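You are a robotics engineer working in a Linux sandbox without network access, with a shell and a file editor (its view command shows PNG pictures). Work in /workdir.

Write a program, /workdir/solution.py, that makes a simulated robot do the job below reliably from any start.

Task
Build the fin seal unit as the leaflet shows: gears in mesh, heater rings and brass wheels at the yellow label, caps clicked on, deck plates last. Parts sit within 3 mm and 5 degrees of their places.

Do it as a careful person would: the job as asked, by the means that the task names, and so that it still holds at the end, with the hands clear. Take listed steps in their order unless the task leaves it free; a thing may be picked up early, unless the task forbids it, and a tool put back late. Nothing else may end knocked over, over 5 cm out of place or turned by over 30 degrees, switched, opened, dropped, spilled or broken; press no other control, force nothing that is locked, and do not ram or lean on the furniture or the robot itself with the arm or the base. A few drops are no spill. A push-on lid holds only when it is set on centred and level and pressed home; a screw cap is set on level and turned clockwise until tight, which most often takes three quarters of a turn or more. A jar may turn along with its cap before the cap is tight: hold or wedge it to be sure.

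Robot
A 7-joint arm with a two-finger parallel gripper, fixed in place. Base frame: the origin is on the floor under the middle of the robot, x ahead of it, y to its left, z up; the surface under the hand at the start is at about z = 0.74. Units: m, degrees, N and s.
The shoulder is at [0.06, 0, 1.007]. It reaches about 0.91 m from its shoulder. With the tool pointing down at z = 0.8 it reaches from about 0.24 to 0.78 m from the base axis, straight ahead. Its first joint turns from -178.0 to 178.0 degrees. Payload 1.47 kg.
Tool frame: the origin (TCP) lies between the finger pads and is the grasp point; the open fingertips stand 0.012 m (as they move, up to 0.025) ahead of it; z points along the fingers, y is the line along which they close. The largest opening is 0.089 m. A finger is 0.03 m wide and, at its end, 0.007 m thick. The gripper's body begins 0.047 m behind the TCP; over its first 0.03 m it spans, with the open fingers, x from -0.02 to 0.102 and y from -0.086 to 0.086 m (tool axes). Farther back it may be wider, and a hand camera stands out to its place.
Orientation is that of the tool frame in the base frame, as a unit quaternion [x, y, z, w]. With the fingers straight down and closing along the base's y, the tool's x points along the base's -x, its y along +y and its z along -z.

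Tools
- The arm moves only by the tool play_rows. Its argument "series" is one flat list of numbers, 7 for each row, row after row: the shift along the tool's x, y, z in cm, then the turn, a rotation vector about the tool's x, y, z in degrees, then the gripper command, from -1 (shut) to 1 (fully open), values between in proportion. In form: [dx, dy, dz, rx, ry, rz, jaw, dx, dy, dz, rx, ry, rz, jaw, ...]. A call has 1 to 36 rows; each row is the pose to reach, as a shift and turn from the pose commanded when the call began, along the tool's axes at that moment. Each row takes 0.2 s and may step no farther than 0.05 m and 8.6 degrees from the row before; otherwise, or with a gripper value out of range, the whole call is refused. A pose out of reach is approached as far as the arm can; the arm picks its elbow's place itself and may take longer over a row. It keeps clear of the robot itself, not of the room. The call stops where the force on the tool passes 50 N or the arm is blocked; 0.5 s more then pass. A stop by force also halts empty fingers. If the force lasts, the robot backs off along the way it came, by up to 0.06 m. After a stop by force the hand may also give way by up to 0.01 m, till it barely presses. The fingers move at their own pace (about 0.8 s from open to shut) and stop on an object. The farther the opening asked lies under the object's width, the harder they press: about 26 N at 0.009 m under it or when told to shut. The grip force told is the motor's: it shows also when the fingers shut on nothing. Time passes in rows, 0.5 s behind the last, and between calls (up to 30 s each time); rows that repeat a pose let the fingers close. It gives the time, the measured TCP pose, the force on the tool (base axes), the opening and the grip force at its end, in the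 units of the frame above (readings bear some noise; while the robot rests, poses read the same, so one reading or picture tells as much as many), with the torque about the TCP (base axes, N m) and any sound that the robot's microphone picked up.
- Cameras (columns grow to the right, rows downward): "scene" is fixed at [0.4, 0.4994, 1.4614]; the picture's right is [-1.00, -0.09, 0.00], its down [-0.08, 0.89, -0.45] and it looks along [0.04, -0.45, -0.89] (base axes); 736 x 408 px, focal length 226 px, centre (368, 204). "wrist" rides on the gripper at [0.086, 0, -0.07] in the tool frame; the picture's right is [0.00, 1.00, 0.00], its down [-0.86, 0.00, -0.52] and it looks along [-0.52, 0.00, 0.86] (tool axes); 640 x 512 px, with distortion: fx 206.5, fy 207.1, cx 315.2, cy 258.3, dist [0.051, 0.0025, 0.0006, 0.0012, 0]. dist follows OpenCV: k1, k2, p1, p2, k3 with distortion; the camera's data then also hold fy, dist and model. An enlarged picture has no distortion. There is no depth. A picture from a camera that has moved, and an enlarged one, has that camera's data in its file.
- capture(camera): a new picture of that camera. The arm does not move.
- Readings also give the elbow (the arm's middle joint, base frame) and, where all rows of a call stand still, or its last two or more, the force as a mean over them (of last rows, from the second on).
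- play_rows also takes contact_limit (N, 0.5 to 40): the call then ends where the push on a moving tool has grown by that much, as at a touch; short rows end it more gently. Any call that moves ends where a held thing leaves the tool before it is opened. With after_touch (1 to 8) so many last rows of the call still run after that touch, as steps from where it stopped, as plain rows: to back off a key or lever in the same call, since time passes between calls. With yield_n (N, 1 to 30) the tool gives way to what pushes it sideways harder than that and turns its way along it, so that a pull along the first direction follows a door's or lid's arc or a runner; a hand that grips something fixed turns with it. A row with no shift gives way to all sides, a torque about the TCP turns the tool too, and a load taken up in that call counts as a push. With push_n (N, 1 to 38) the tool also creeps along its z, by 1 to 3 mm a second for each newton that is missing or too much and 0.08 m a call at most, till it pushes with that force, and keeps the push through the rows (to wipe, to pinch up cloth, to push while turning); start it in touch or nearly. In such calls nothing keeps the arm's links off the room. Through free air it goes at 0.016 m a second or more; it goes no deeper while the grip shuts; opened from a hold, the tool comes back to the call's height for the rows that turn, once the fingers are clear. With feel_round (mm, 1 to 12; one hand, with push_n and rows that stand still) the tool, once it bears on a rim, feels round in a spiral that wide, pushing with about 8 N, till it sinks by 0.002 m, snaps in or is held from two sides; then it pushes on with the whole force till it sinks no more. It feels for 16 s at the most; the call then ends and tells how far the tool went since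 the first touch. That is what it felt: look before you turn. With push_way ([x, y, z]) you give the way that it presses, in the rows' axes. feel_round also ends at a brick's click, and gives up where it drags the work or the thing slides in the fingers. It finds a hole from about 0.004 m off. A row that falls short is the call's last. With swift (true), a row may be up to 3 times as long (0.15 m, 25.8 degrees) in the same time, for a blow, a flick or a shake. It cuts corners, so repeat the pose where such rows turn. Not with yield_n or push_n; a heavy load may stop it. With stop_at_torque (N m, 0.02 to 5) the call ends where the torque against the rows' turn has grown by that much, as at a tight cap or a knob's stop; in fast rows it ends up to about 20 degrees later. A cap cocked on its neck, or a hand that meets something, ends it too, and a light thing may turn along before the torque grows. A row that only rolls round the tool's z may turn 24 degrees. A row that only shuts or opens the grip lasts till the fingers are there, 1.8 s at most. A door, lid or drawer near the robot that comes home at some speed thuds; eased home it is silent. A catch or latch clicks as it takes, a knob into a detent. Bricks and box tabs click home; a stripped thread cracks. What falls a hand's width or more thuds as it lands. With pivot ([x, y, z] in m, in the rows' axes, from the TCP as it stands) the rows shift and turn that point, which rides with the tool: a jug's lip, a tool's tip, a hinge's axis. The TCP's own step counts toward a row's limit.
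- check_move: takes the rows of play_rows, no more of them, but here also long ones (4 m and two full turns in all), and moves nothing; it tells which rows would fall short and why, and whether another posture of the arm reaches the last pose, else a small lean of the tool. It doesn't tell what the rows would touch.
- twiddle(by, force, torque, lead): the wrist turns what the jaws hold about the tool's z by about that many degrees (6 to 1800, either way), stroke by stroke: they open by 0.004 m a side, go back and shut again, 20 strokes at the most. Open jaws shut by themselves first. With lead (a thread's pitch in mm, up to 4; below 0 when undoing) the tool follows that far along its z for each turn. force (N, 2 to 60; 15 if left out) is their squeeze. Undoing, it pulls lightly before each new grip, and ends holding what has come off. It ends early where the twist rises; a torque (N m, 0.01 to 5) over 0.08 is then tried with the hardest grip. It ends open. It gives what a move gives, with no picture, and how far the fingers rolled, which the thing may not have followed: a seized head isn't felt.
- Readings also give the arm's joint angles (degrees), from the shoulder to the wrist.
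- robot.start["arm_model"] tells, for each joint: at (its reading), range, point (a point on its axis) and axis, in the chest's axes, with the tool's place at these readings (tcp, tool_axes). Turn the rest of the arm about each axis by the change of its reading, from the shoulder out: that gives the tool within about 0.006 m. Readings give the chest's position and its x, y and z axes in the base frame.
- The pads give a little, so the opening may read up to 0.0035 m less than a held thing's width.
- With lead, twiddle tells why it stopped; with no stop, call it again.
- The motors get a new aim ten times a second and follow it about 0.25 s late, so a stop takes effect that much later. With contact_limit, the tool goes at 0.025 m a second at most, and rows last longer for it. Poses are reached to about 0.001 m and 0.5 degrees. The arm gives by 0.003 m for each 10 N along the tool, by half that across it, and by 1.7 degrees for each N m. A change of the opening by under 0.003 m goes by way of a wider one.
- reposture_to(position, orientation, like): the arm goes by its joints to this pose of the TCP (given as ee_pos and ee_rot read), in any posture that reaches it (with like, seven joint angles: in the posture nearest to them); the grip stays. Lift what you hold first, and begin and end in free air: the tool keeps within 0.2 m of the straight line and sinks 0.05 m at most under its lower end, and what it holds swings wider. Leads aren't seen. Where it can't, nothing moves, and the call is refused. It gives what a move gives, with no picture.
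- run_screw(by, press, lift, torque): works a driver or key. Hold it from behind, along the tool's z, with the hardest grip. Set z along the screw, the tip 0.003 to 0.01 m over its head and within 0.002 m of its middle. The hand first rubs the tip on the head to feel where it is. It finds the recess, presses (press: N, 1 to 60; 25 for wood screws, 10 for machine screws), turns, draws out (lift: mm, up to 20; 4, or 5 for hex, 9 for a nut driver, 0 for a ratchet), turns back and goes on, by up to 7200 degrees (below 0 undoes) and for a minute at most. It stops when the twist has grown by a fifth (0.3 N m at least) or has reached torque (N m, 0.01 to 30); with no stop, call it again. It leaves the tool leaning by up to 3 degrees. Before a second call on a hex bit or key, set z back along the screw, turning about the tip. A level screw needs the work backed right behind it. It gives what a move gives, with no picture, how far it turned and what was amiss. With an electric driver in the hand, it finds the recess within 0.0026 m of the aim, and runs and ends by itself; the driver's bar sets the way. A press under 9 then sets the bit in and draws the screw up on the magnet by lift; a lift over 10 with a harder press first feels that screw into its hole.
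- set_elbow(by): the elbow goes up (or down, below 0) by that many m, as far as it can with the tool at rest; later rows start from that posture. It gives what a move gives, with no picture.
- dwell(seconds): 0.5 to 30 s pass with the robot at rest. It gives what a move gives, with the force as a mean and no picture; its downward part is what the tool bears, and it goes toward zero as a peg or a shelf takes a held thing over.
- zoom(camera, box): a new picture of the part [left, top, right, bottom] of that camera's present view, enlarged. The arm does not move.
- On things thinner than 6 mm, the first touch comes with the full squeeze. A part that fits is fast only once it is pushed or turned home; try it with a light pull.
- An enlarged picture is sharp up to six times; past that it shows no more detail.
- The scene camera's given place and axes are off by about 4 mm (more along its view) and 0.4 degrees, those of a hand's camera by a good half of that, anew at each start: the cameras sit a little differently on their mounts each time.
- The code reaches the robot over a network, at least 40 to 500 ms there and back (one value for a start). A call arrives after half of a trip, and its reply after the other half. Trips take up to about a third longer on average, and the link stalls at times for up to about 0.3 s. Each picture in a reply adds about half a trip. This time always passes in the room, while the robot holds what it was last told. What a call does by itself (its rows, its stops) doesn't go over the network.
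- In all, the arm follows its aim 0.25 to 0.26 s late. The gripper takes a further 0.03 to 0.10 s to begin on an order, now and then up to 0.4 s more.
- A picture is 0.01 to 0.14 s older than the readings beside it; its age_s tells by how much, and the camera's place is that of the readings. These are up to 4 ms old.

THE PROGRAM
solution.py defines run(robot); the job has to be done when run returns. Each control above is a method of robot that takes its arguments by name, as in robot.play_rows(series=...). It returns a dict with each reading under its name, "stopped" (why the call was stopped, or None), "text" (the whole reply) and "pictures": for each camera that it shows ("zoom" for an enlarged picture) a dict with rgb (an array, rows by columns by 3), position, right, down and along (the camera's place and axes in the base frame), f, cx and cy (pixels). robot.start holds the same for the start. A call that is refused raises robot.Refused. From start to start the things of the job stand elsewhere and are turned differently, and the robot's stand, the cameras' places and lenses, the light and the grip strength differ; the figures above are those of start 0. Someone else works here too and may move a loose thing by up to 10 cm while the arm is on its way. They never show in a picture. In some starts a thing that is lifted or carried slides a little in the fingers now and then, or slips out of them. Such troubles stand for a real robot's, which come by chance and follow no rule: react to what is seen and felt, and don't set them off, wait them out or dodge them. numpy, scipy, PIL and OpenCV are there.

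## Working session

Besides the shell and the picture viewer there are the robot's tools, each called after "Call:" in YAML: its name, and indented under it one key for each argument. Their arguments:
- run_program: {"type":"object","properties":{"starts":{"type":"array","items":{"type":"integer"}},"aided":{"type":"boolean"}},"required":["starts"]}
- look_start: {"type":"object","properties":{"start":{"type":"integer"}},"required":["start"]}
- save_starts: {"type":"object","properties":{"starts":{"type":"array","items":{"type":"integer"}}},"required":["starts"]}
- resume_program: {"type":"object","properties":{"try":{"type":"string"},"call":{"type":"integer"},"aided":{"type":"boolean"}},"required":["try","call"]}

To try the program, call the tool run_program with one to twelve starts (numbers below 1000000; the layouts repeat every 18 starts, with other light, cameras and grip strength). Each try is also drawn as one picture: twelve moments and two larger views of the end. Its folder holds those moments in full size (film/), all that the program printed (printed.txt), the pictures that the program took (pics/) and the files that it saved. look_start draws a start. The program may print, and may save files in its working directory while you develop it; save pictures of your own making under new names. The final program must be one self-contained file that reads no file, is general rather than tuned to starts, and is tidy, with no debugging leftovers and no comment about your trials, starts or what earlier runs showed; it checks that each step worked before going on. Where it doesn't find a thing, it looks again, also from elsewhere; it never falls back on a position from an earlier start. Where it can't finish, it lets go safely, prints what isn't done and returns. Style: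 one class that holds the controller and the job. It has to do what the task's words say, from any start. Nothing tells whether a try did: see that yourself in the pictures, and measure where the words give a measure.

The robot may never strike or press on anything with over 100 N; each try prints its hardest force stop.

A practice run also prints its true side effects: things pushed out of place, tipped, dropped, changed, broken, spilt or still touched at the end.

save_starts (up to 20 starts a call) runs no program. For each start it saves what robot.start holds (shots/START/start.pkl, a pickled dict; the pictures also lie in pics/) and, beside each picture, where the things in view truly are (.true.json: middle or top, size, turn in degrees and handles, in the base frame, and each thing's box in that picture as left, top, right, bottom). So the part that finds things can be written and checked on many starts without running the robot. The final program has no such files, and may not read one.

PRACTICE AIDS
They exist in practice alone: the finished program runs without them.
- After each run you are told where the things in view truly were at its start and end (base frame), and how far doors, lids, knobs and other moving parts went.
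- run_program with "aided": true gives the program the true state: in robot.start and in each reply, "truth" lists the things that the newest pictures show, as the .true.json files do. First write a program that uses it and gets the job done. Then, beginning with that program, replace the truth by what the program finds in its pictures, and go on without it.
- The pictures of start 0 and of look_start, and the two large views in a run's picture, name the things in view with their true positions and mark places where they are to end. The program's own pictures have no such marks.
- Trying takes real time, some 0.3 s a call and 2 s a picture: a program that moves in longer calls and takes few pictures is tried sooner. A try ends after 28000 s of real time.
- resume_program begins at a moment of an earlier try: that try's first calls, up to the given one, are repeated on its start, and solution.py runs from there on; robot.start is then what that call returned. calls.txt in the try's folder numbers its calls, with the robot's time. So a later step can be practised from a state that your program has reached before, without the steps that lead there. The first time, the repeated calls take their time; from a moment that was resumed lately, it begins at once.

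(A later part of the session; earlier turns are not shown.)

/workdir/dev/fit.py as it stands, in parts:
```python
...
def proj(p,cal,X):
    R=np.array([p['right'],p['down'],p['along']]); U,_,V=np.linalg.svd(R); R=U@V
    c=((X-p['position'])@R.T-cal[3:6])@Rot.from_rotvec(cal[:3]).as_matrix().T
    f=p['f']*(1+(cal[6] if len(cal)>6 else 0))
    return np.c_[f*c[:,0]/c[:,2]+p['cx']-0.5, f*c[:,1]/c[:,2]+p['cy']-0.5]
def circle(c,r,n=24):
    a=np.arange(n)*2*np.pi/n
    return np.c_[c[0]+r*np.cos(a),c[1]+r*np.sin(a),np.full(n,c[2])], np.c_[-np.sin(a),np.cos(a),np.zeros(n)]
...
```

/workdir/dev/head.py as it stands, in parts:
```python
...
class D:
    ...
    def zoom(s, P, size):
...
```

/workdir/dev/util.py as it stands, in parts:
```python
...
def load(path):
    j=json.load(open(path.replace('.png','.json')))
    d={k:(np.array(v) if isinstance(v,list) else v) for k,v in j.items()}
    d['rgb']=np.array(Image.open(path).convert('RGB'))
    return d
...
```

View /workdir/pics/a.png

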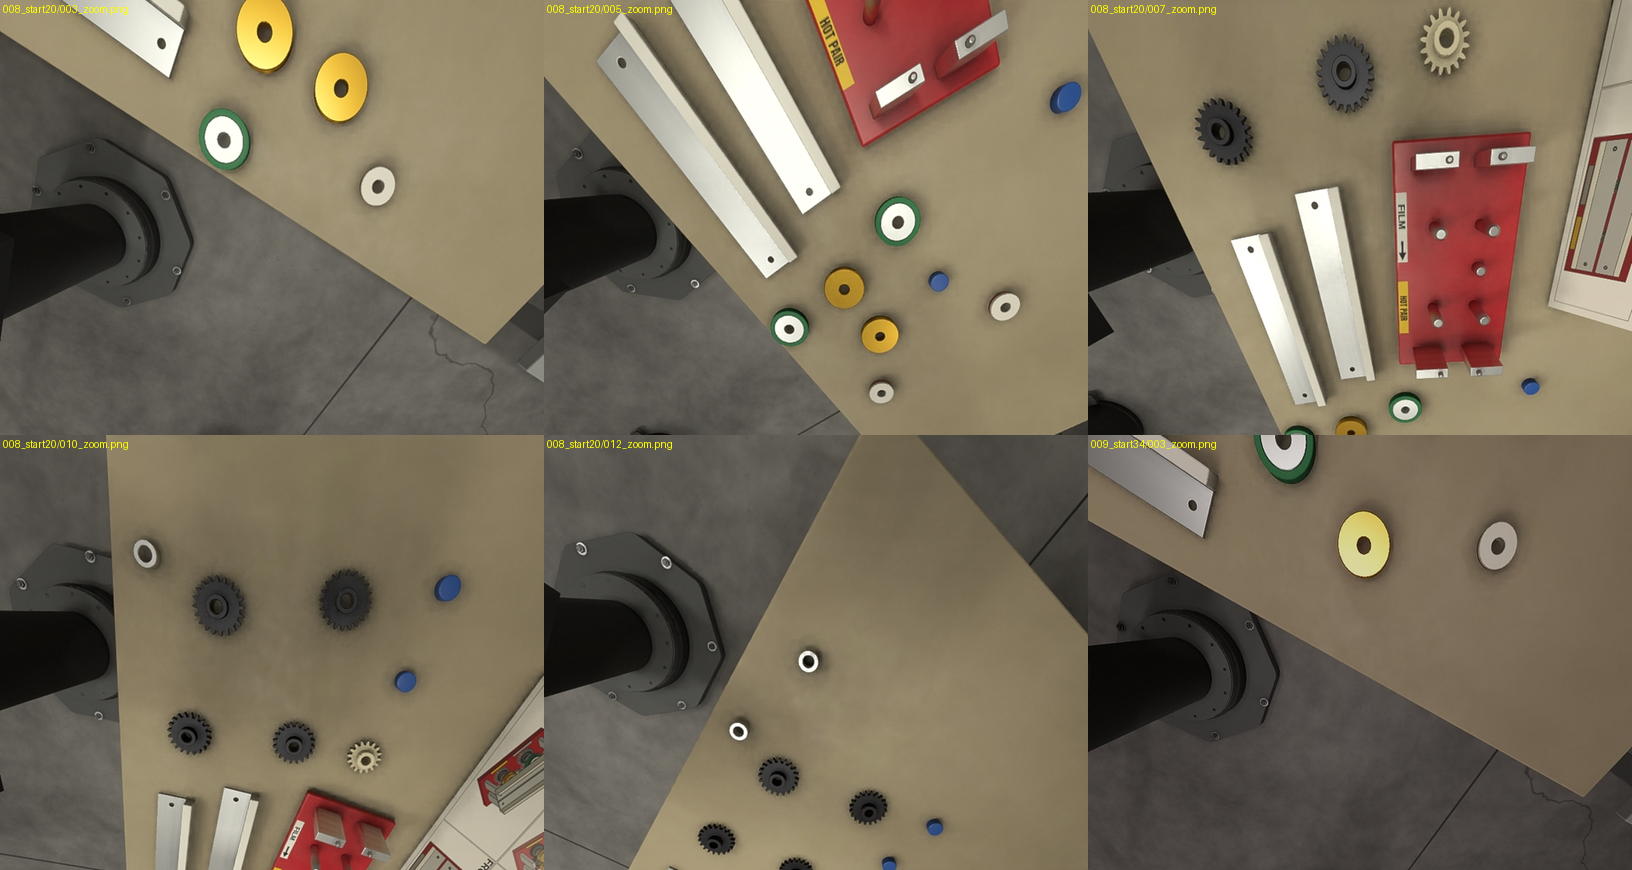

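View /workdir/pics/d.png

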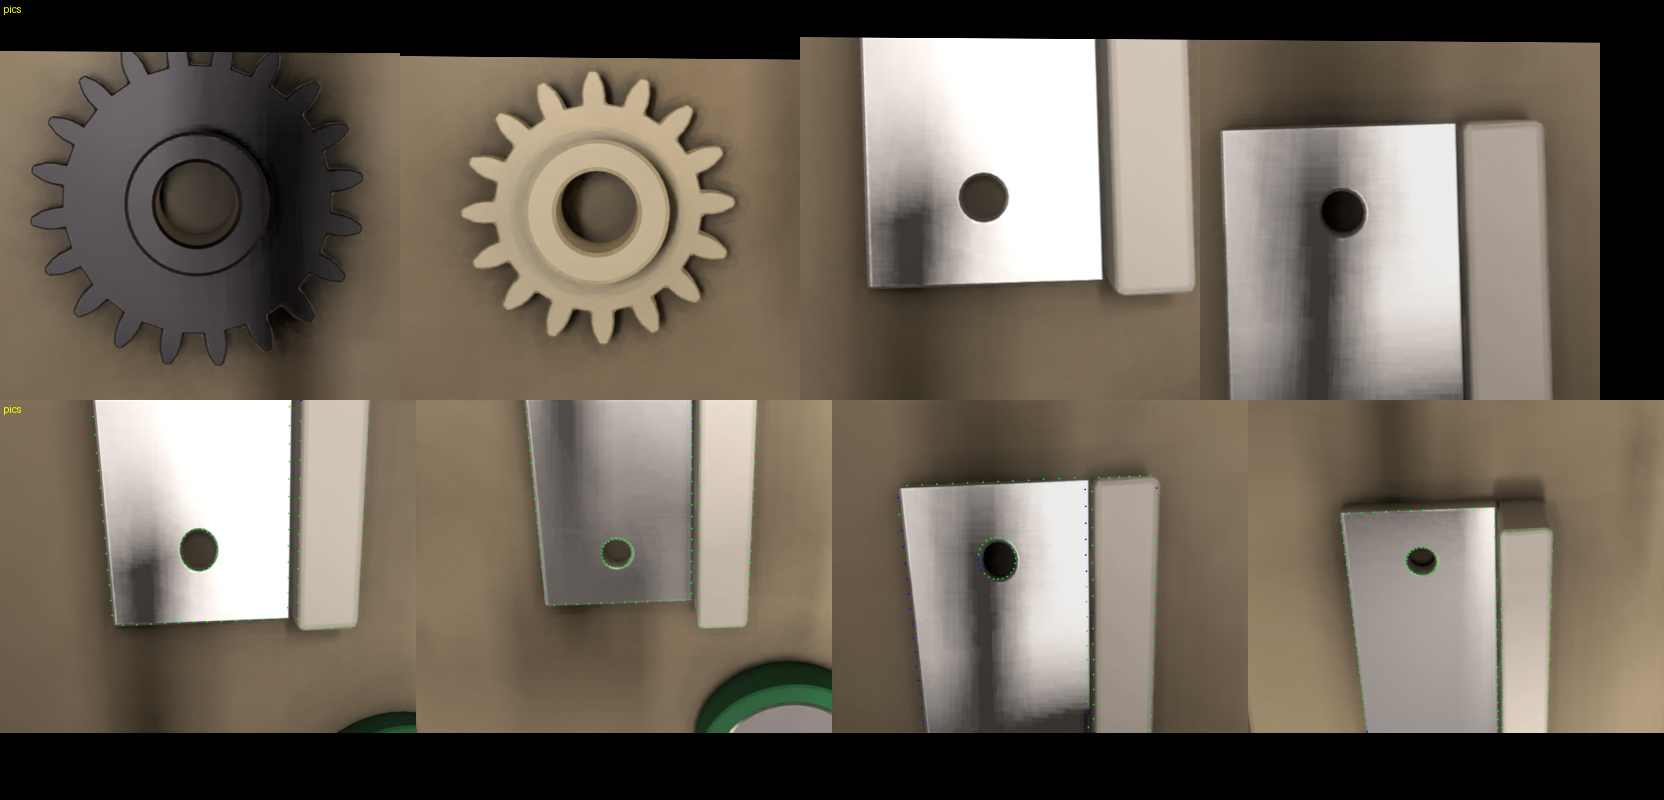

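```bash
cd /workdir; ls; cat dev/head.py; cat dev/util.py; cat dev/fit.py; cat dev/sheet.py; cat solution.py
```

```text
dev
pics
runs
shots
solution.py
start0
import numpy as np, pickle, cv2, json
from scipy.spatial.transform import Rotation as Rot

DOWN = Rot.from_quat([0,1,0,0])
def yawed(a, tilt=0):
    # camera on the side of azimuth a (tool x along azimuth a)
    return Rot.from_euler('z', a+180, degrees=True)*DOWN*Rot.from_euler('y', tilt, degrees=True)
def pose(r):
    return np.array(r['ee_pos']), Rot.from_quat(r['ee_rot'])
class D:
    def __init__(s, robot):
        s.r=robot; s.st=robot.start; s.jaw=1.0
    def goto(s, p, R=None, jaw=None, step=0.04, **kw):
        if jaw is not None: s.jaw=jaw
        p0, R0 = pose(s.st)
        if R is None: R=R0
        d = R0.inv().apply(np.array(p)-p0); rv = (R0.inv()*R).as_rotvec(degrees=True)
        n = int(max(np.linalg.norm(d)/step, np.linalg.norm(rv)/8, 0))+1
        rows=[]
        for i in range(1,n+1):
            rows += list(d*100*i/n)+list(rv*i/n)+[s.jaw]
        s.st = s.r.play_rows(series=[float(x) for x in rows], **kw)
        s.say('goto', p)
        return s.st
    def say(s, *a):
        t=s.st
        print(*a, '| t',t['time_s'],t['ee_pos'],t['ee_rot'],'F',t['wrist_force'],'M',t['moment'],'w',t['width'],t['grasp_force'],t['joint angles'],t['stopped'], {k:v for k,v in t.items() if k not in s.r.start and k!='pictures'})
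    def repost(s, p, R, like=None):
        kw = {} if like is None else dict(like=like)
        s.st = s.r.reposture_to(position=[float(x) for x in p], orientation=[float(x) for x in R.as_quat()], **kw)
        s.say('repost', p)
    def grip(s, jaw):
        s.jaw=jaw
        s.st = s.r.play_rows(series=[0,0,0,0,0,0,jaw]); s.say('grip',jaw)
    def zoom(s, P, size):
        p,R = pose(s.st)
        c = R.inv().apply(np.array(P)-p)-np.array([0.086,0,-0.0706])
        x=c[1]; y=c@[-0.8557,0,-0.5175]; z=c@[-0.5175,0,0.8557]
        x/=z; y/=z; r2=x*x+y*y; k=1+0.051*r2+0.0025*r2*r2
        u=315.2+206.5*x*k; v=258.3+207.1*y*k
        h=max(43, 206.5*size/2/z); w=h*1.25
        box=[int(max(0,u-w)),int(max(0,v-h)),int(min(640,u+w)),int(min(512,v+h))]
        o=s.r.zoom(camera='wrist', box=box)
        print('zoom',box,o['text'][:200])
        return o
import json, numpy as np, cv2
from PIL import Image
def load(path):
    j=json.load(open(path.replace('.png','.json')))
    d={k:(np.array(v) if isinstance(v,list) else v) for k,v in j.items()}
    d['rgb']=np.array(Image.open(path).convert('RGB'))
    return d
def ray(p,u,v):
    d=p['right']*(u-p['cx'])/p['f']+p['down']*(v-p['cy'])/p['f']+p['along']
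    return d/np.linalg.norm(d)
def tri(obs):
    A=np.zeros((3,3)); b=np.zeros(3)
    for p,u,v in obs:
        d=ray(p,u,v); M=np.eye(3)-np.outer(d,d); A+=M; b+=M@p['position']
    X=np.linalg.solve(A,b)
    return X,[round(1000*np.linalg.norm(np.cross(X-p['position'],ray(p,u,v))),2) for p,u,v in obs]
import sys; sys.path.insert(0,'dev')
from util import *
from scipy.optimize import least_squares
from scipy.spatial.transform import Rotation as Rot
def proj(p,cal,X):
    R=np.array([p['right'],p['down'],p['along']]); U,_,V=np.linalg.svd(R); R=U@V
    c=((X-p['position'])@R.T-cal[3:6])@Rot.from_rotvec(cal[:3]).as_matrix().T
    f=p['f']*(1+(cal[6] if len(cal)>6 else 0))
    return np.c_[f*c[:,0]/c[:,2]+p['cx']-0.5, f*c[:,1]/c[:,2]+p['cy']-0.5]
def circle(c,r,n=24):
    a=np.arange(n)*2*np.pi/n
    return np.c_[c[0]+r*np.cos(a),c[1]+r*np.sin(a),np.full(n,c[2])], np.c_[-np.sin(a),np.cos(a),np.zeros(n)]
def seg(a,b,n):
    a=np.array(a,float);b=np.array(b,float);t=(np.arange(n)+0.7)/(n+0.4)
    return a+np.outer(t,b-a), np.tile((b-a)/np.linalg.norm(b-a),(n,1))
def rect(u0,u1,v0,v1,z,nu,nv):
    return [seg((u0,v0,z),(u1,v0,z),nu),seg((u1,v0,z),(u1,v1,z),nv),seg((u1,v1,z),(u0,v1,z),nu),seg((u0,v1,z),(u0,v0,z),nv)]
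def search(p,uv,nrm,L):
    if 'img' not in p: p['img']=cv2.GaussianBlur(p['rgb'].astype(np.float32),(0,0),0.8)
    t=np.arange(-L-1,L+1.01,0.5); tan=np.c_[-nrm[:,1],nrm[:,0]]
    prof=0
    for s in (-1.5,0,1.5):
        q=uv[:,None,:]+t[None,:,None]*nrm[:,None,:]+s*tan[:,None,:]
        prof=prof+cv2.remap(p['img'],q[...,0].astype(np.float32),q[...,1].astype(np.float32),cv2.INTER_LINEAR,borderMode=cv2.BORDER_REPLICATE)/3
    g=np.linalg.norm(prof[:,2:]-prof[:,:-2],axis=2); tt=t[1:-1]
    pk=(g[:,1:-1]>=g[:,2:])&(g[:,1:-1]>g[:,:-2])
    sc=g[:,1:-1]*pk*np.exp(-0.5*(tt[1:-1]/(0.7*L))**2)
    k=sc.argmax(1)+1; i=np.arange(len(k))
    a,b,c=g[i,k-1],g[i,k],g[i,k+1]
    d=tt[k]+0.5*0.5*(a-c)/np.minimum(a-2*b+c,-1e-6)
    h,w=p['rgb'].shape[:2]
    ok=(sc.max(1)>4)&(uv[:,0]>L)&(uv[:,0]<w-L)&(uv[:,1]>L)&(uv[:,1]<h-L)
    return uv+d[:,None]*nrm, ok
def draw(p,uv,ok=None,name=None,sc=1):
    im=cv2.resize(p['rgb'],None,fx=sc,fy=sc,interpolation=cv2.INTER_CUBIC)
    for i,(u,v) in enumerate(uv):
        if abs(u)<5000 and abs(v)<5000: cv2.circle(im,(int(round((u+.5)*sc-.5)),int(round((v+.5)*sc-.5))),1,(0,255,0) if ok is None or ok[i] else (0,0,255),-1)
    if name: Image.fromarray(im).save(name)
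    return im
def fit(pics,model,x0,cal0,prior,calprior,Ls=(8,5,3,3,2,2)):
    x=np.r_[cal0,x0]; nc=len(cal0); xp=x.copy(); pr=np.r_[calprior,prior]
    for L in Ls:
        X,T=model(x[nc:]); M=[]
        for p in pics:
            uv=proj(p,x[:nc],X); t=proj(p,x[:nc],X+1e-4*T)-uv; t/=np.linalg.norm(t,axis=1)[:,None]
            n=np.c_[-t[:,1],t[:,0]]
            q,ok=search(p,uv,n,max(2,L*p['f']/500)); M.append((q,n,ok))
        def res(z):
            z=xp+z*pr
            X,_=model(z[nc:])
            return np.concatenate([((proj(p,z[:nc],X)-q)*n).sum(1)[ok]*(500/p['f'])**0.5 for p,(q,n,ok) in zip(pics,M)]+[(z-xp)/pr*0.5])
        s=least_squares(res,(x-xp)/pr,loss='cauchy',f_scale=0.5,max_nfev=15); x=xp+s.x*pr
    print('n',len(s.fun),'med',np.median(np.abs(s.fun)))
    return x[:nc],x[nc:],M
import sys
from PIL import Image, ImageDraw
out=sys.argv[1]; cols=int(sys.argv[2]); sc=float(sys.argv[3]); fs=sys.argv[4:]
ims=[Image.open(f).convert('RGB') for f in fs]
w=int(max(i.width for i in ims)*sc); h=int(max(i.height for i in ims)*sc)
rows=(len(ims)+cols-1)//cols
im=Image.new('RGB',(w*cols,h*rows))
for j,(i,f) in enumerate(zip(ims,fs)):
    i=i.resize((int(i.width*sc),int(i.height*sc)),Image.LANCZOS) if sc!=1 else i
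    ImageDraw.Draw(i).text((3,3),'/'.join(f.split('/')[-3::2]),fill=(255,255,0))
    im.paste(i,((j%cols)*w,(j//cols)*h))
im.save(out)
import numpy as np, pickle, cv2, json
from scipy.spatial.transform import Rotation as Rot

DOWN = Rot.from_quat([0,1,0,0])
def yawed(a, tilt=0):
    # camera on the side of azimuth a (tool x along azimuth a)
    return Rot.from_euler('z', a+180, degrees=True)*DOWN*Rot.from_euler('y', tilt, degrees=True)
def pose(r):
    return np.array(r['ee_pos']), Rot.from_quat(r['ee_rot'])
class D:
    def __init__(s, robot):
        s.r=robot; s.st=robot.start; s.jaw=1.0
    def goto(s, p, R=None, jaw=None, step=0.04, **kw):
        if jaw is not None: s.jaw=jaw
        p0, R0 = pose(s.st)
        if R is None: R=R0
        d = R0.inv().apply(np.array(p)-p0); rv = (R0.inv()*R).as_rotvec(degrees=True)
        n = int(max(np.linalg.norm(d)/step, np.linalg.norm(rv)/8, 0))+1
        rows=[]
        for i in range(1,n+1):
            rows += list(d*100*i/n)+list(rv*i/n)+[s.jaw]
        s.st = s.r.play_rows(series=[float(x) for x in rows], **kw)
        s.say('goto', p)
        return s.st
    def say(s, *a):
        t=s.st
        0 and print(*a, '| t',t['time_s'],t['ee_pos'],t['ee_rot'],'F',t['wrist_force'],'M',t['moment'],'w',t['width'],t['grasp_force'],t['joint angles'],t['stopped'], {k:v for k,v in t.items() if k not in s.r.start and k!='pictures'})
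    def repost(s, p, R, like=None):
        kw = {} if like is None else dict(like=like)
        s.st = s.r.reposture_to(position=[float(x) for x in p], orientation=[float(x) for x in R.as_quat()], **kw)
        s.say('repost', p)
    def grip(s, jaw):
        s.jaw=jaw
        s.st = s.r.play_rows(series=[0,0,0,0,0,0,jaw]); s.say('grip',jaw)
    def zoom(s, P, size):
        p,R = pose(s.st)
        c = R.inv().apply(np.array(P)-p)-np.array([0.086,0,-0.0706])
        x=c[1]; y=c@[-0.8557,0,-0.5175]; z=c@[-0.5175,0,0.8557]
        x/=z; y/=z; r2=x*x+y*y; k=1+0.051*r2+0.0025*r2*r2
        u=315.2+206.5*x*k; v=258.3+207.1*y*k
        h=max(43, 206.5*size/2/z); w=h*1.25
        box=[int(max(0,u-w)),int(max(0,v-h)),int(min(640,u+w)),int(min(512,v+h))]
        o=s.r.zoom(camera='wrist', box=box)
        print('zoom',box,o['text'][:200])
        return o
def run(robot):
    d=D(robot)
    b=[t for t in robot.start['truth'] if t['name']=='fin seal base'][0]['centre']
    az=np.degrees(np.arctan2(b[1],b[0]-0.06))
    T=[robot.start['truth']]
    first=True
    for da in (-48,-24,0,24,48):
        a=az+da
        P=np.array([0.06+0.54*np.cos(np.radians(a)),0.54*np.sin(np.radians(a)),1.08])
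        if first: d.repost(P,yawed(a+90),like=[a,0,0,100,0,80,-90]); first=False
        else: d.goto(P,yawed(a+90))
        o=robot.zoom(camera='wrist',box=[125,10,475,290])
        T.append(o['truth'])
    json.dump(T,open('truth.json','w'))
```

View /workdir/start0/pics/000_scene.png

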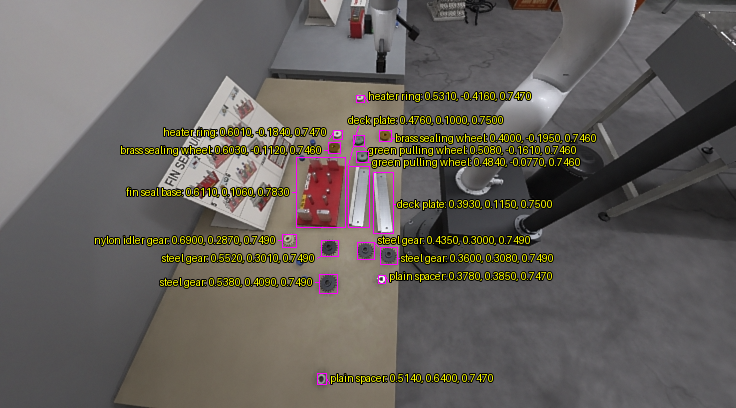

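View /workdir/start0/pics/000_wrist.png

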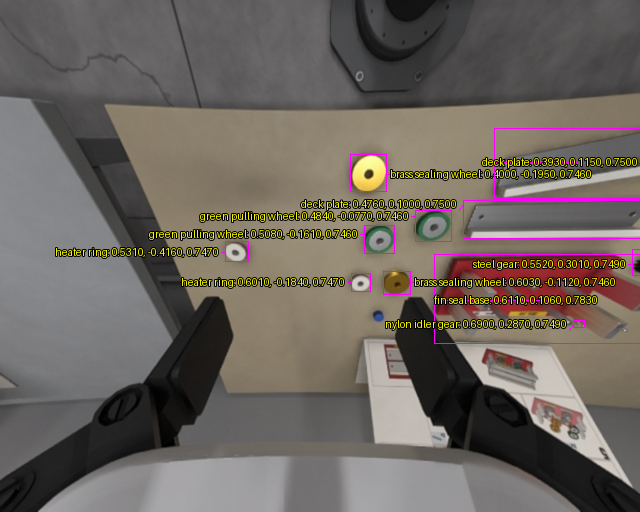

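```bash
cd /workdir; ls runs; ls runs/008_start18 runs/008_start18/pics; cat runs/008_start18/pics/*2_zoom.json | head -40; ls runs/005_start1/pics | tr '\n' ' '; ls pics
```

```text
002_start1
003_start2
004_start2
005_start1
006_start1
007_start1
008_start18
008_start19
008_start20
008_start21
008_start22
008_start23
008_start24
008_start25
008_start26
009_start27
009_start28
009_start29
009_start30
009_start31
009_start32
009_start33
009_start34
009_start35
runs/008_start18:
calls.txt
film
film.png
pics
printed.txt
solution.py
truth.json

runs/008_start18/pics:
000_scene.json
000_scene.png
000_wrist.json
000_wrist.png
002_zoom.json
002_zoom.png
004_zoom.json
004_zoom.png
007_zoom.json
007_zoom.png
009_zoom.json
009_zoom.png
012_zoom.json
012_zoom.png
{"position": [0.5436, -0.2578, 1.1501], "right": [0.7963, -0.6049, -0.0026], "down": [-0.5162, -0.6816, 0.5187], "along": [-0.3155, -0.4117, -0.855], "f": 391.4, "cx": 346.7, "cy": 446.1, "age_s": 0.046}{"position": [0.264, 0.5058, 1.1521], "right": [0.5118, 0.8591, 0.0032], "down": [0.7367, -0.4409, 0.5128], "along": [0.4419, -0.26, -0.8585], "f": 391.4, "cx": 346.7, "cy": 446.1, "age_s": 0.027}000_scene.json 000_scene.png 000_wrist.json 000_wrist.png 004_zoom.json 004_zoom.png 006_zoom.json 006_zoom.png 008_zoom.json 008_zoom.png 011_zoom.json 011_zoom.png 013_zoom.json 013_zoom.png 015_zoom.json 015_zoom.png 019_zoom.json 019_zoom.png 020_zoom.json 020_zoom.png 021_zoom.json 021_zoom.png 022_zoom.json 022_zoom.png 023_zoom.json 023_zoom.png 024_wrist.json 024_wrist.png 029_zoom.json 029_zoom.png 031_zoom.json 031_zoom.png 036_zoom.json 036_zoom.png 038_zoom.json 038_zoom.png 043_zoom.json 043_zoom.png 045_zoom.json 045_zoom.png 050_zoom.json 050_zoom.png 053_zoom.json 053_zoom.png 057_zoom.json 057_zoom.png 060_zoom.json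 060_zoom.png 064_zoom.json 064_zoom.png 067_zoom.json 067_zoom.png 072_zoom.json 072_zoom.png 074_zoom.json 074_zoom.png 079_zoom.json 079_zoom.png 081_zoom.json 081_zoom.png a.png
b.png
c.png
d.png
```

```bash
cd /workdir; python3 dev/sheet.py pics/a.png 3 0.8 runs/008_start18/pics/*zoom.png runs/008_start18/pics/000_wrist.png; python3 dev/sheet.py pics/b.png 4 0.6 runs/005_start1/pics/0{29,31,36,38,43,45,50,53,57,60,64,67,72,74,79,81}_zoom.png
```

```text
(no output)
```

View /workdir/pics/a.png

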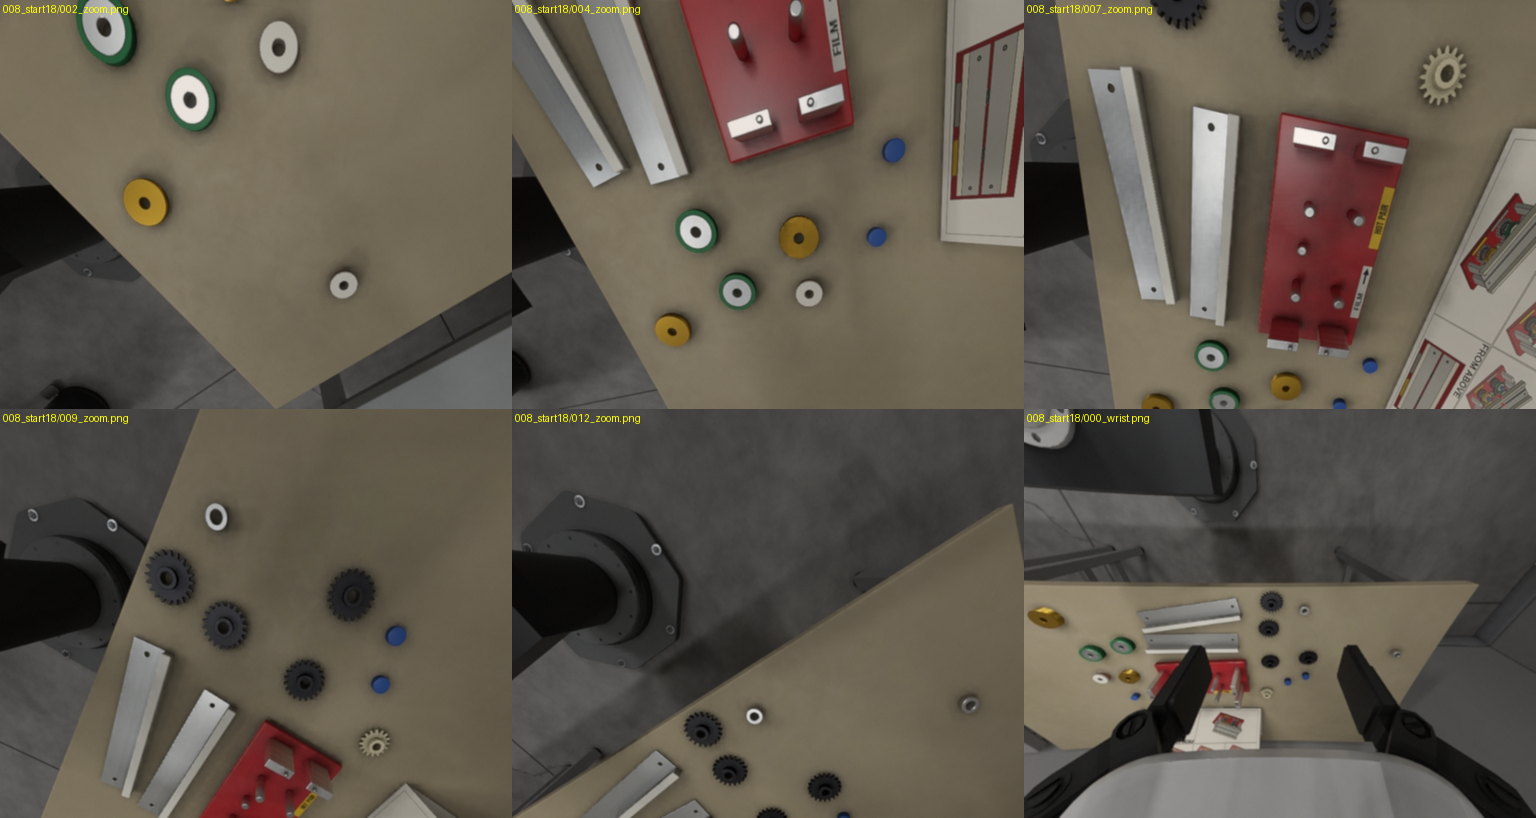

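View /workdir/pics/b.png

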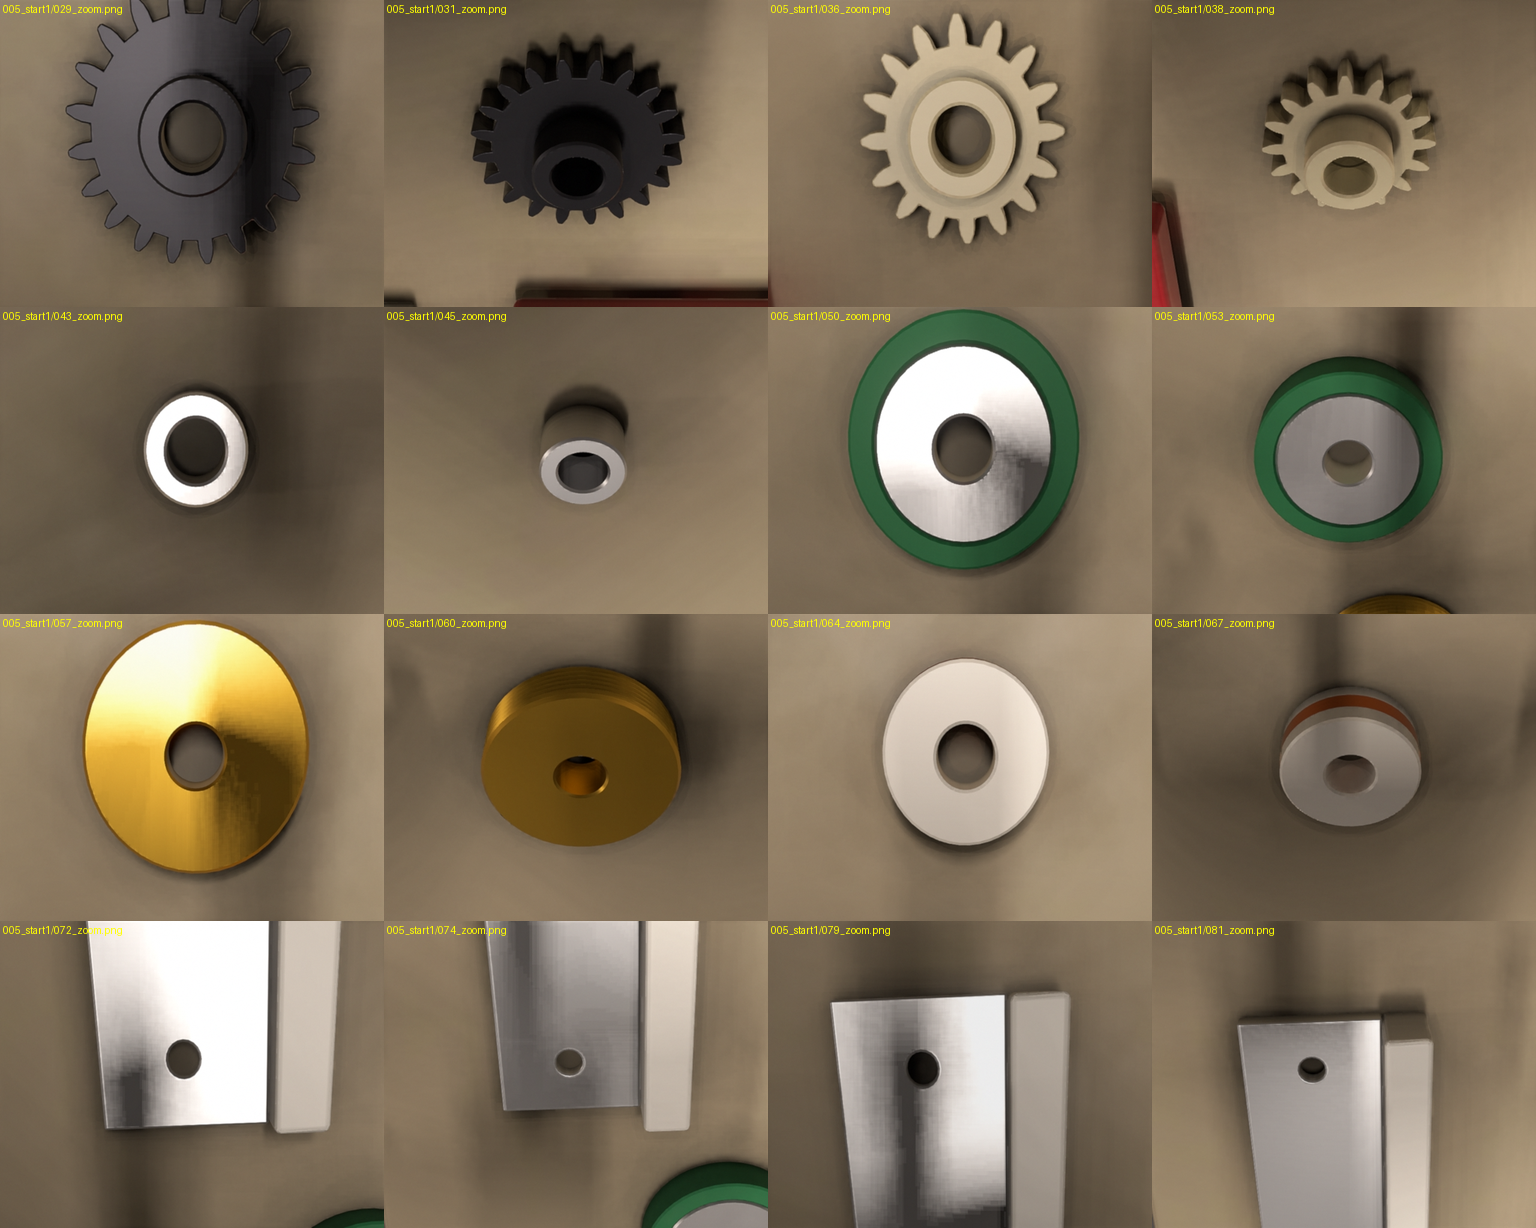

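```bash
cd /workdir; cat > dev/mosaic.py <<'E'
import sys,glob; sys.path.insert(0,'dev')
from fit import *
def runs():
    return sorted(glob.glob('runs/008_*'))+sorted(glob.glob('runs/009_*'))
def rectify(p,x0,y0,nx,ny,z,res):
    X,Y=np.meshgrid(x0+np.arange(nx)*res,y0+np.arange(ny)*res)
    P=np.c_[X.ravel(),Y.ravel(),np.full(X.size,z)]
    uv=proj(p,np.zeros(6),P); d=(P-p['position'])@p['along']
    uv[d<0.02]=-10
    m=uv.reshape(ny,nx,2).astype(np.float32)
    im=cv2.remap(p['rgb'],m[...,0],m[...,1],cv2.INTER_LINEAR)
    ok=(m[...,0]>0)&(m[...,0]<639)&(m[...,1]>0)&(m[...,1]<511)
    dist=np.hypot(X-p['position'][0],Y-p['position'][1])
    return im,ok,dist
if __name__=='__main__':
  for k,r in enumerate(runs()):
    T=json.load(open(r+'/truth.json'))
    b=[t for t in T[0] if t['name']=='fin seal base'][0]['centre']
    res=0.002
    x0,y0=-0.1,-0.75; nx,ny=560,850
    best=np.full((ny,nx),9.); out=np.zeros((ny,nx,3),np.uint8)
    for f in sorted(glob.glob(r+'/pics/*zoom.png')):
        im,ok,d=rectify(load(f),x0,y0,nx,ny,0.75,res)
        s=ok&(d<best); out[s]=im[s]; best[s]=d[s]
    for rr in (0.71,): cv2.circle(out,(int((0.06-x0)/res),int(-y0/res)),int(rr/res),(0,255,255),1)
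    out=np.ascontiguousarray(out.transpose(1,0,2)[::-1,::-1])
    Image.fromarray(out).save(f'pics/m{k:02d}.png')
    print(k,b,[ (t['centre'],t.get('size'),t.get('yaw',t.get('turn'))) for L in T for t in L if 'leaflet' in t['name']][:1])
E
python3 dev/mosaic.py; python3 dev/sheet.py pics/a.png 3 0.75 pics/m0[0-8].png;  python3 dev/sheet.py pics/b.png 3 0.75 pics/m09.png pics/m1?.png; python3 -c "
import json;print(json.load(open('runs/008_start18/truth.json'))[1])"
```

```text
0 [0.611, 0.106, 0.783] []
1 [0.6, -0.05, 0.783] []
2 [0.673, -0.122, 0.783] []
3 [0.589, 0.306, 0.783] []
4 [0.614, -0.201, 0.783] []
5 [0.525, 0.428, 0.783] []
6 [0.672, -0.03, 0.783] []
7 [0.446, 0.46, 0.783] []
8 [0.648, -0.035, 0.783] []
9 [0.729, -0.055, 0.783] []
10 [0.639, -0.012, 0.783] []
11 [0.622, -0.109, 0.783] []
12 [0.699, -0.207, 0.783] []
13 [0.696, -0.074, 0.783] []
14 [0.591, -0.118, 0.783] []
15 [0.613, -0.035, 0.783] []
16 [0.613, -0.138, 0.783] []
17 [0.67, -0.164, 0.783] []
[{'name': 'fin seal base', 'centre': [0.611, 0.106, 0.783], 'size': [0.25, 0.136, 0.087], 'yaw': 92.0, 'tilt': 0, 'foot_top_z': [0.74, 0.827]}, {'name': 'steel gear', 'centre': [0.435, 0.3, 0.749], 'size': [0.054, 0.054, 0.019], 'yaw': -90.0, 'tilt': 0, 'foot_top_z': [0.74, 0.759]}, {'name': 'plain spacer', 'centre': [0.514, 0.64, 0.747], 'size': [0.022, 0.022, 0.014], 'yaw': -48.0, 'tilt': 0, 'foot_top_z': [0.74, 0.754]}, {'name': 'green pulling wheel', 'centre': [0.508, -0.161, 0.746], 'size': [0.049, 0.049, 0.013], 'yaw': 45.0, 'tilt': 0, 'foot_top_z': [0.74, 0.753]}, {'name': 'steel gear', 'centre': [0.36, 0.308, 0.749], 'size': [0.054, 0.054, 0.019], 'yaw': 96.0, 'tilt': 0, 'foot_top_z': [0.74, 0.759]}, {'name': 'plain spacer', 'centre': [0.378, 0.385, 0.747], 'size': [0.022, 0.022, 0.014], 'yaw': 127.0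, 'tilt': 0, 'foot_top_z': [0.74, 0.754]}, {'name': 'green pulling wheel', 'centre': [0.484, -0.077, 0.746], 'size': [0.049, 0.049, 0.013], 'yaw': 20.0, 'tilt': 0, 'foot_top_z': [0.74, 0.753]}, {'name': 'steel gear', 'centre': [0.552, 0.301, 0.749], 'size': [0.054, 0.054, 0.019], 'yaw': 168.0, 'tilt': 0, 'foot_top_z': [0.74, 0.759]}, {'name': 'heater ring', 'centre': [0.531, -0.416, 0.747], 'size': [0.035, 0.035, 0.014], 'yaw': 105.0, 'tilt': 0, 'foot_top_z': [0.74, 0.754]}, {'name': 'brass sealing wheel', 'centre': [0.4, -0.195, 0.746], 'size': [0.049, 0.049, 0.013], 'yaw': 85.0, 'tilt': 0, 'foot_top_z': [0.74, 0.753]}, {'name': 'steel gear', 'centre': [0.538, 0.409, 0.749], 'size': [0.054, 0.054, 0.019], 'yaw': -45.0, 'tilt': 0, 'foot_top_z': [0.74, 0.759]}, {'name': 'heater ring', 'centre': [0.601, -0.184, 0.747], 'size': [0.035, 0.035, 0.014], 'yaw': 82.0, 'tilt': 0, 'foot_top_z': [0.74, 0.754]}, {'name': 'brass sealing wheel', 'centre': [0.603, -0.112, 0.746], 'size': [0.049, 0.049, 0.013], 'yaw': 139.0, 'tilt': 0, 'foot_top_z': [0.74, 0.753]}, {'name': 'nylon idler gear', 'centre': [0.69, 0.287, 0.749], 'size': [0.044, 0.044, 0.019], 'yaw': -78.0, 'tilt': 0, 'foot_top_z': [0.74, 0.759]}, {'name': 'deck plate', 'centre': [0.393, 0.115, 0.75], 'size': [0.236, 0.05, 0.02], 'yaw': -81.0, 'tilt': 0, 'foot_top_z': [0.74, 0.76]}, {'name': 'deck plate', 'centre': [0.476, 0.1, 0.75], 'size': [0.236, 0.05, 0.02], 'yaw': -90.0, 'tilt': 0, 'foot_top_z': [0.74, 0.76]}]
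```

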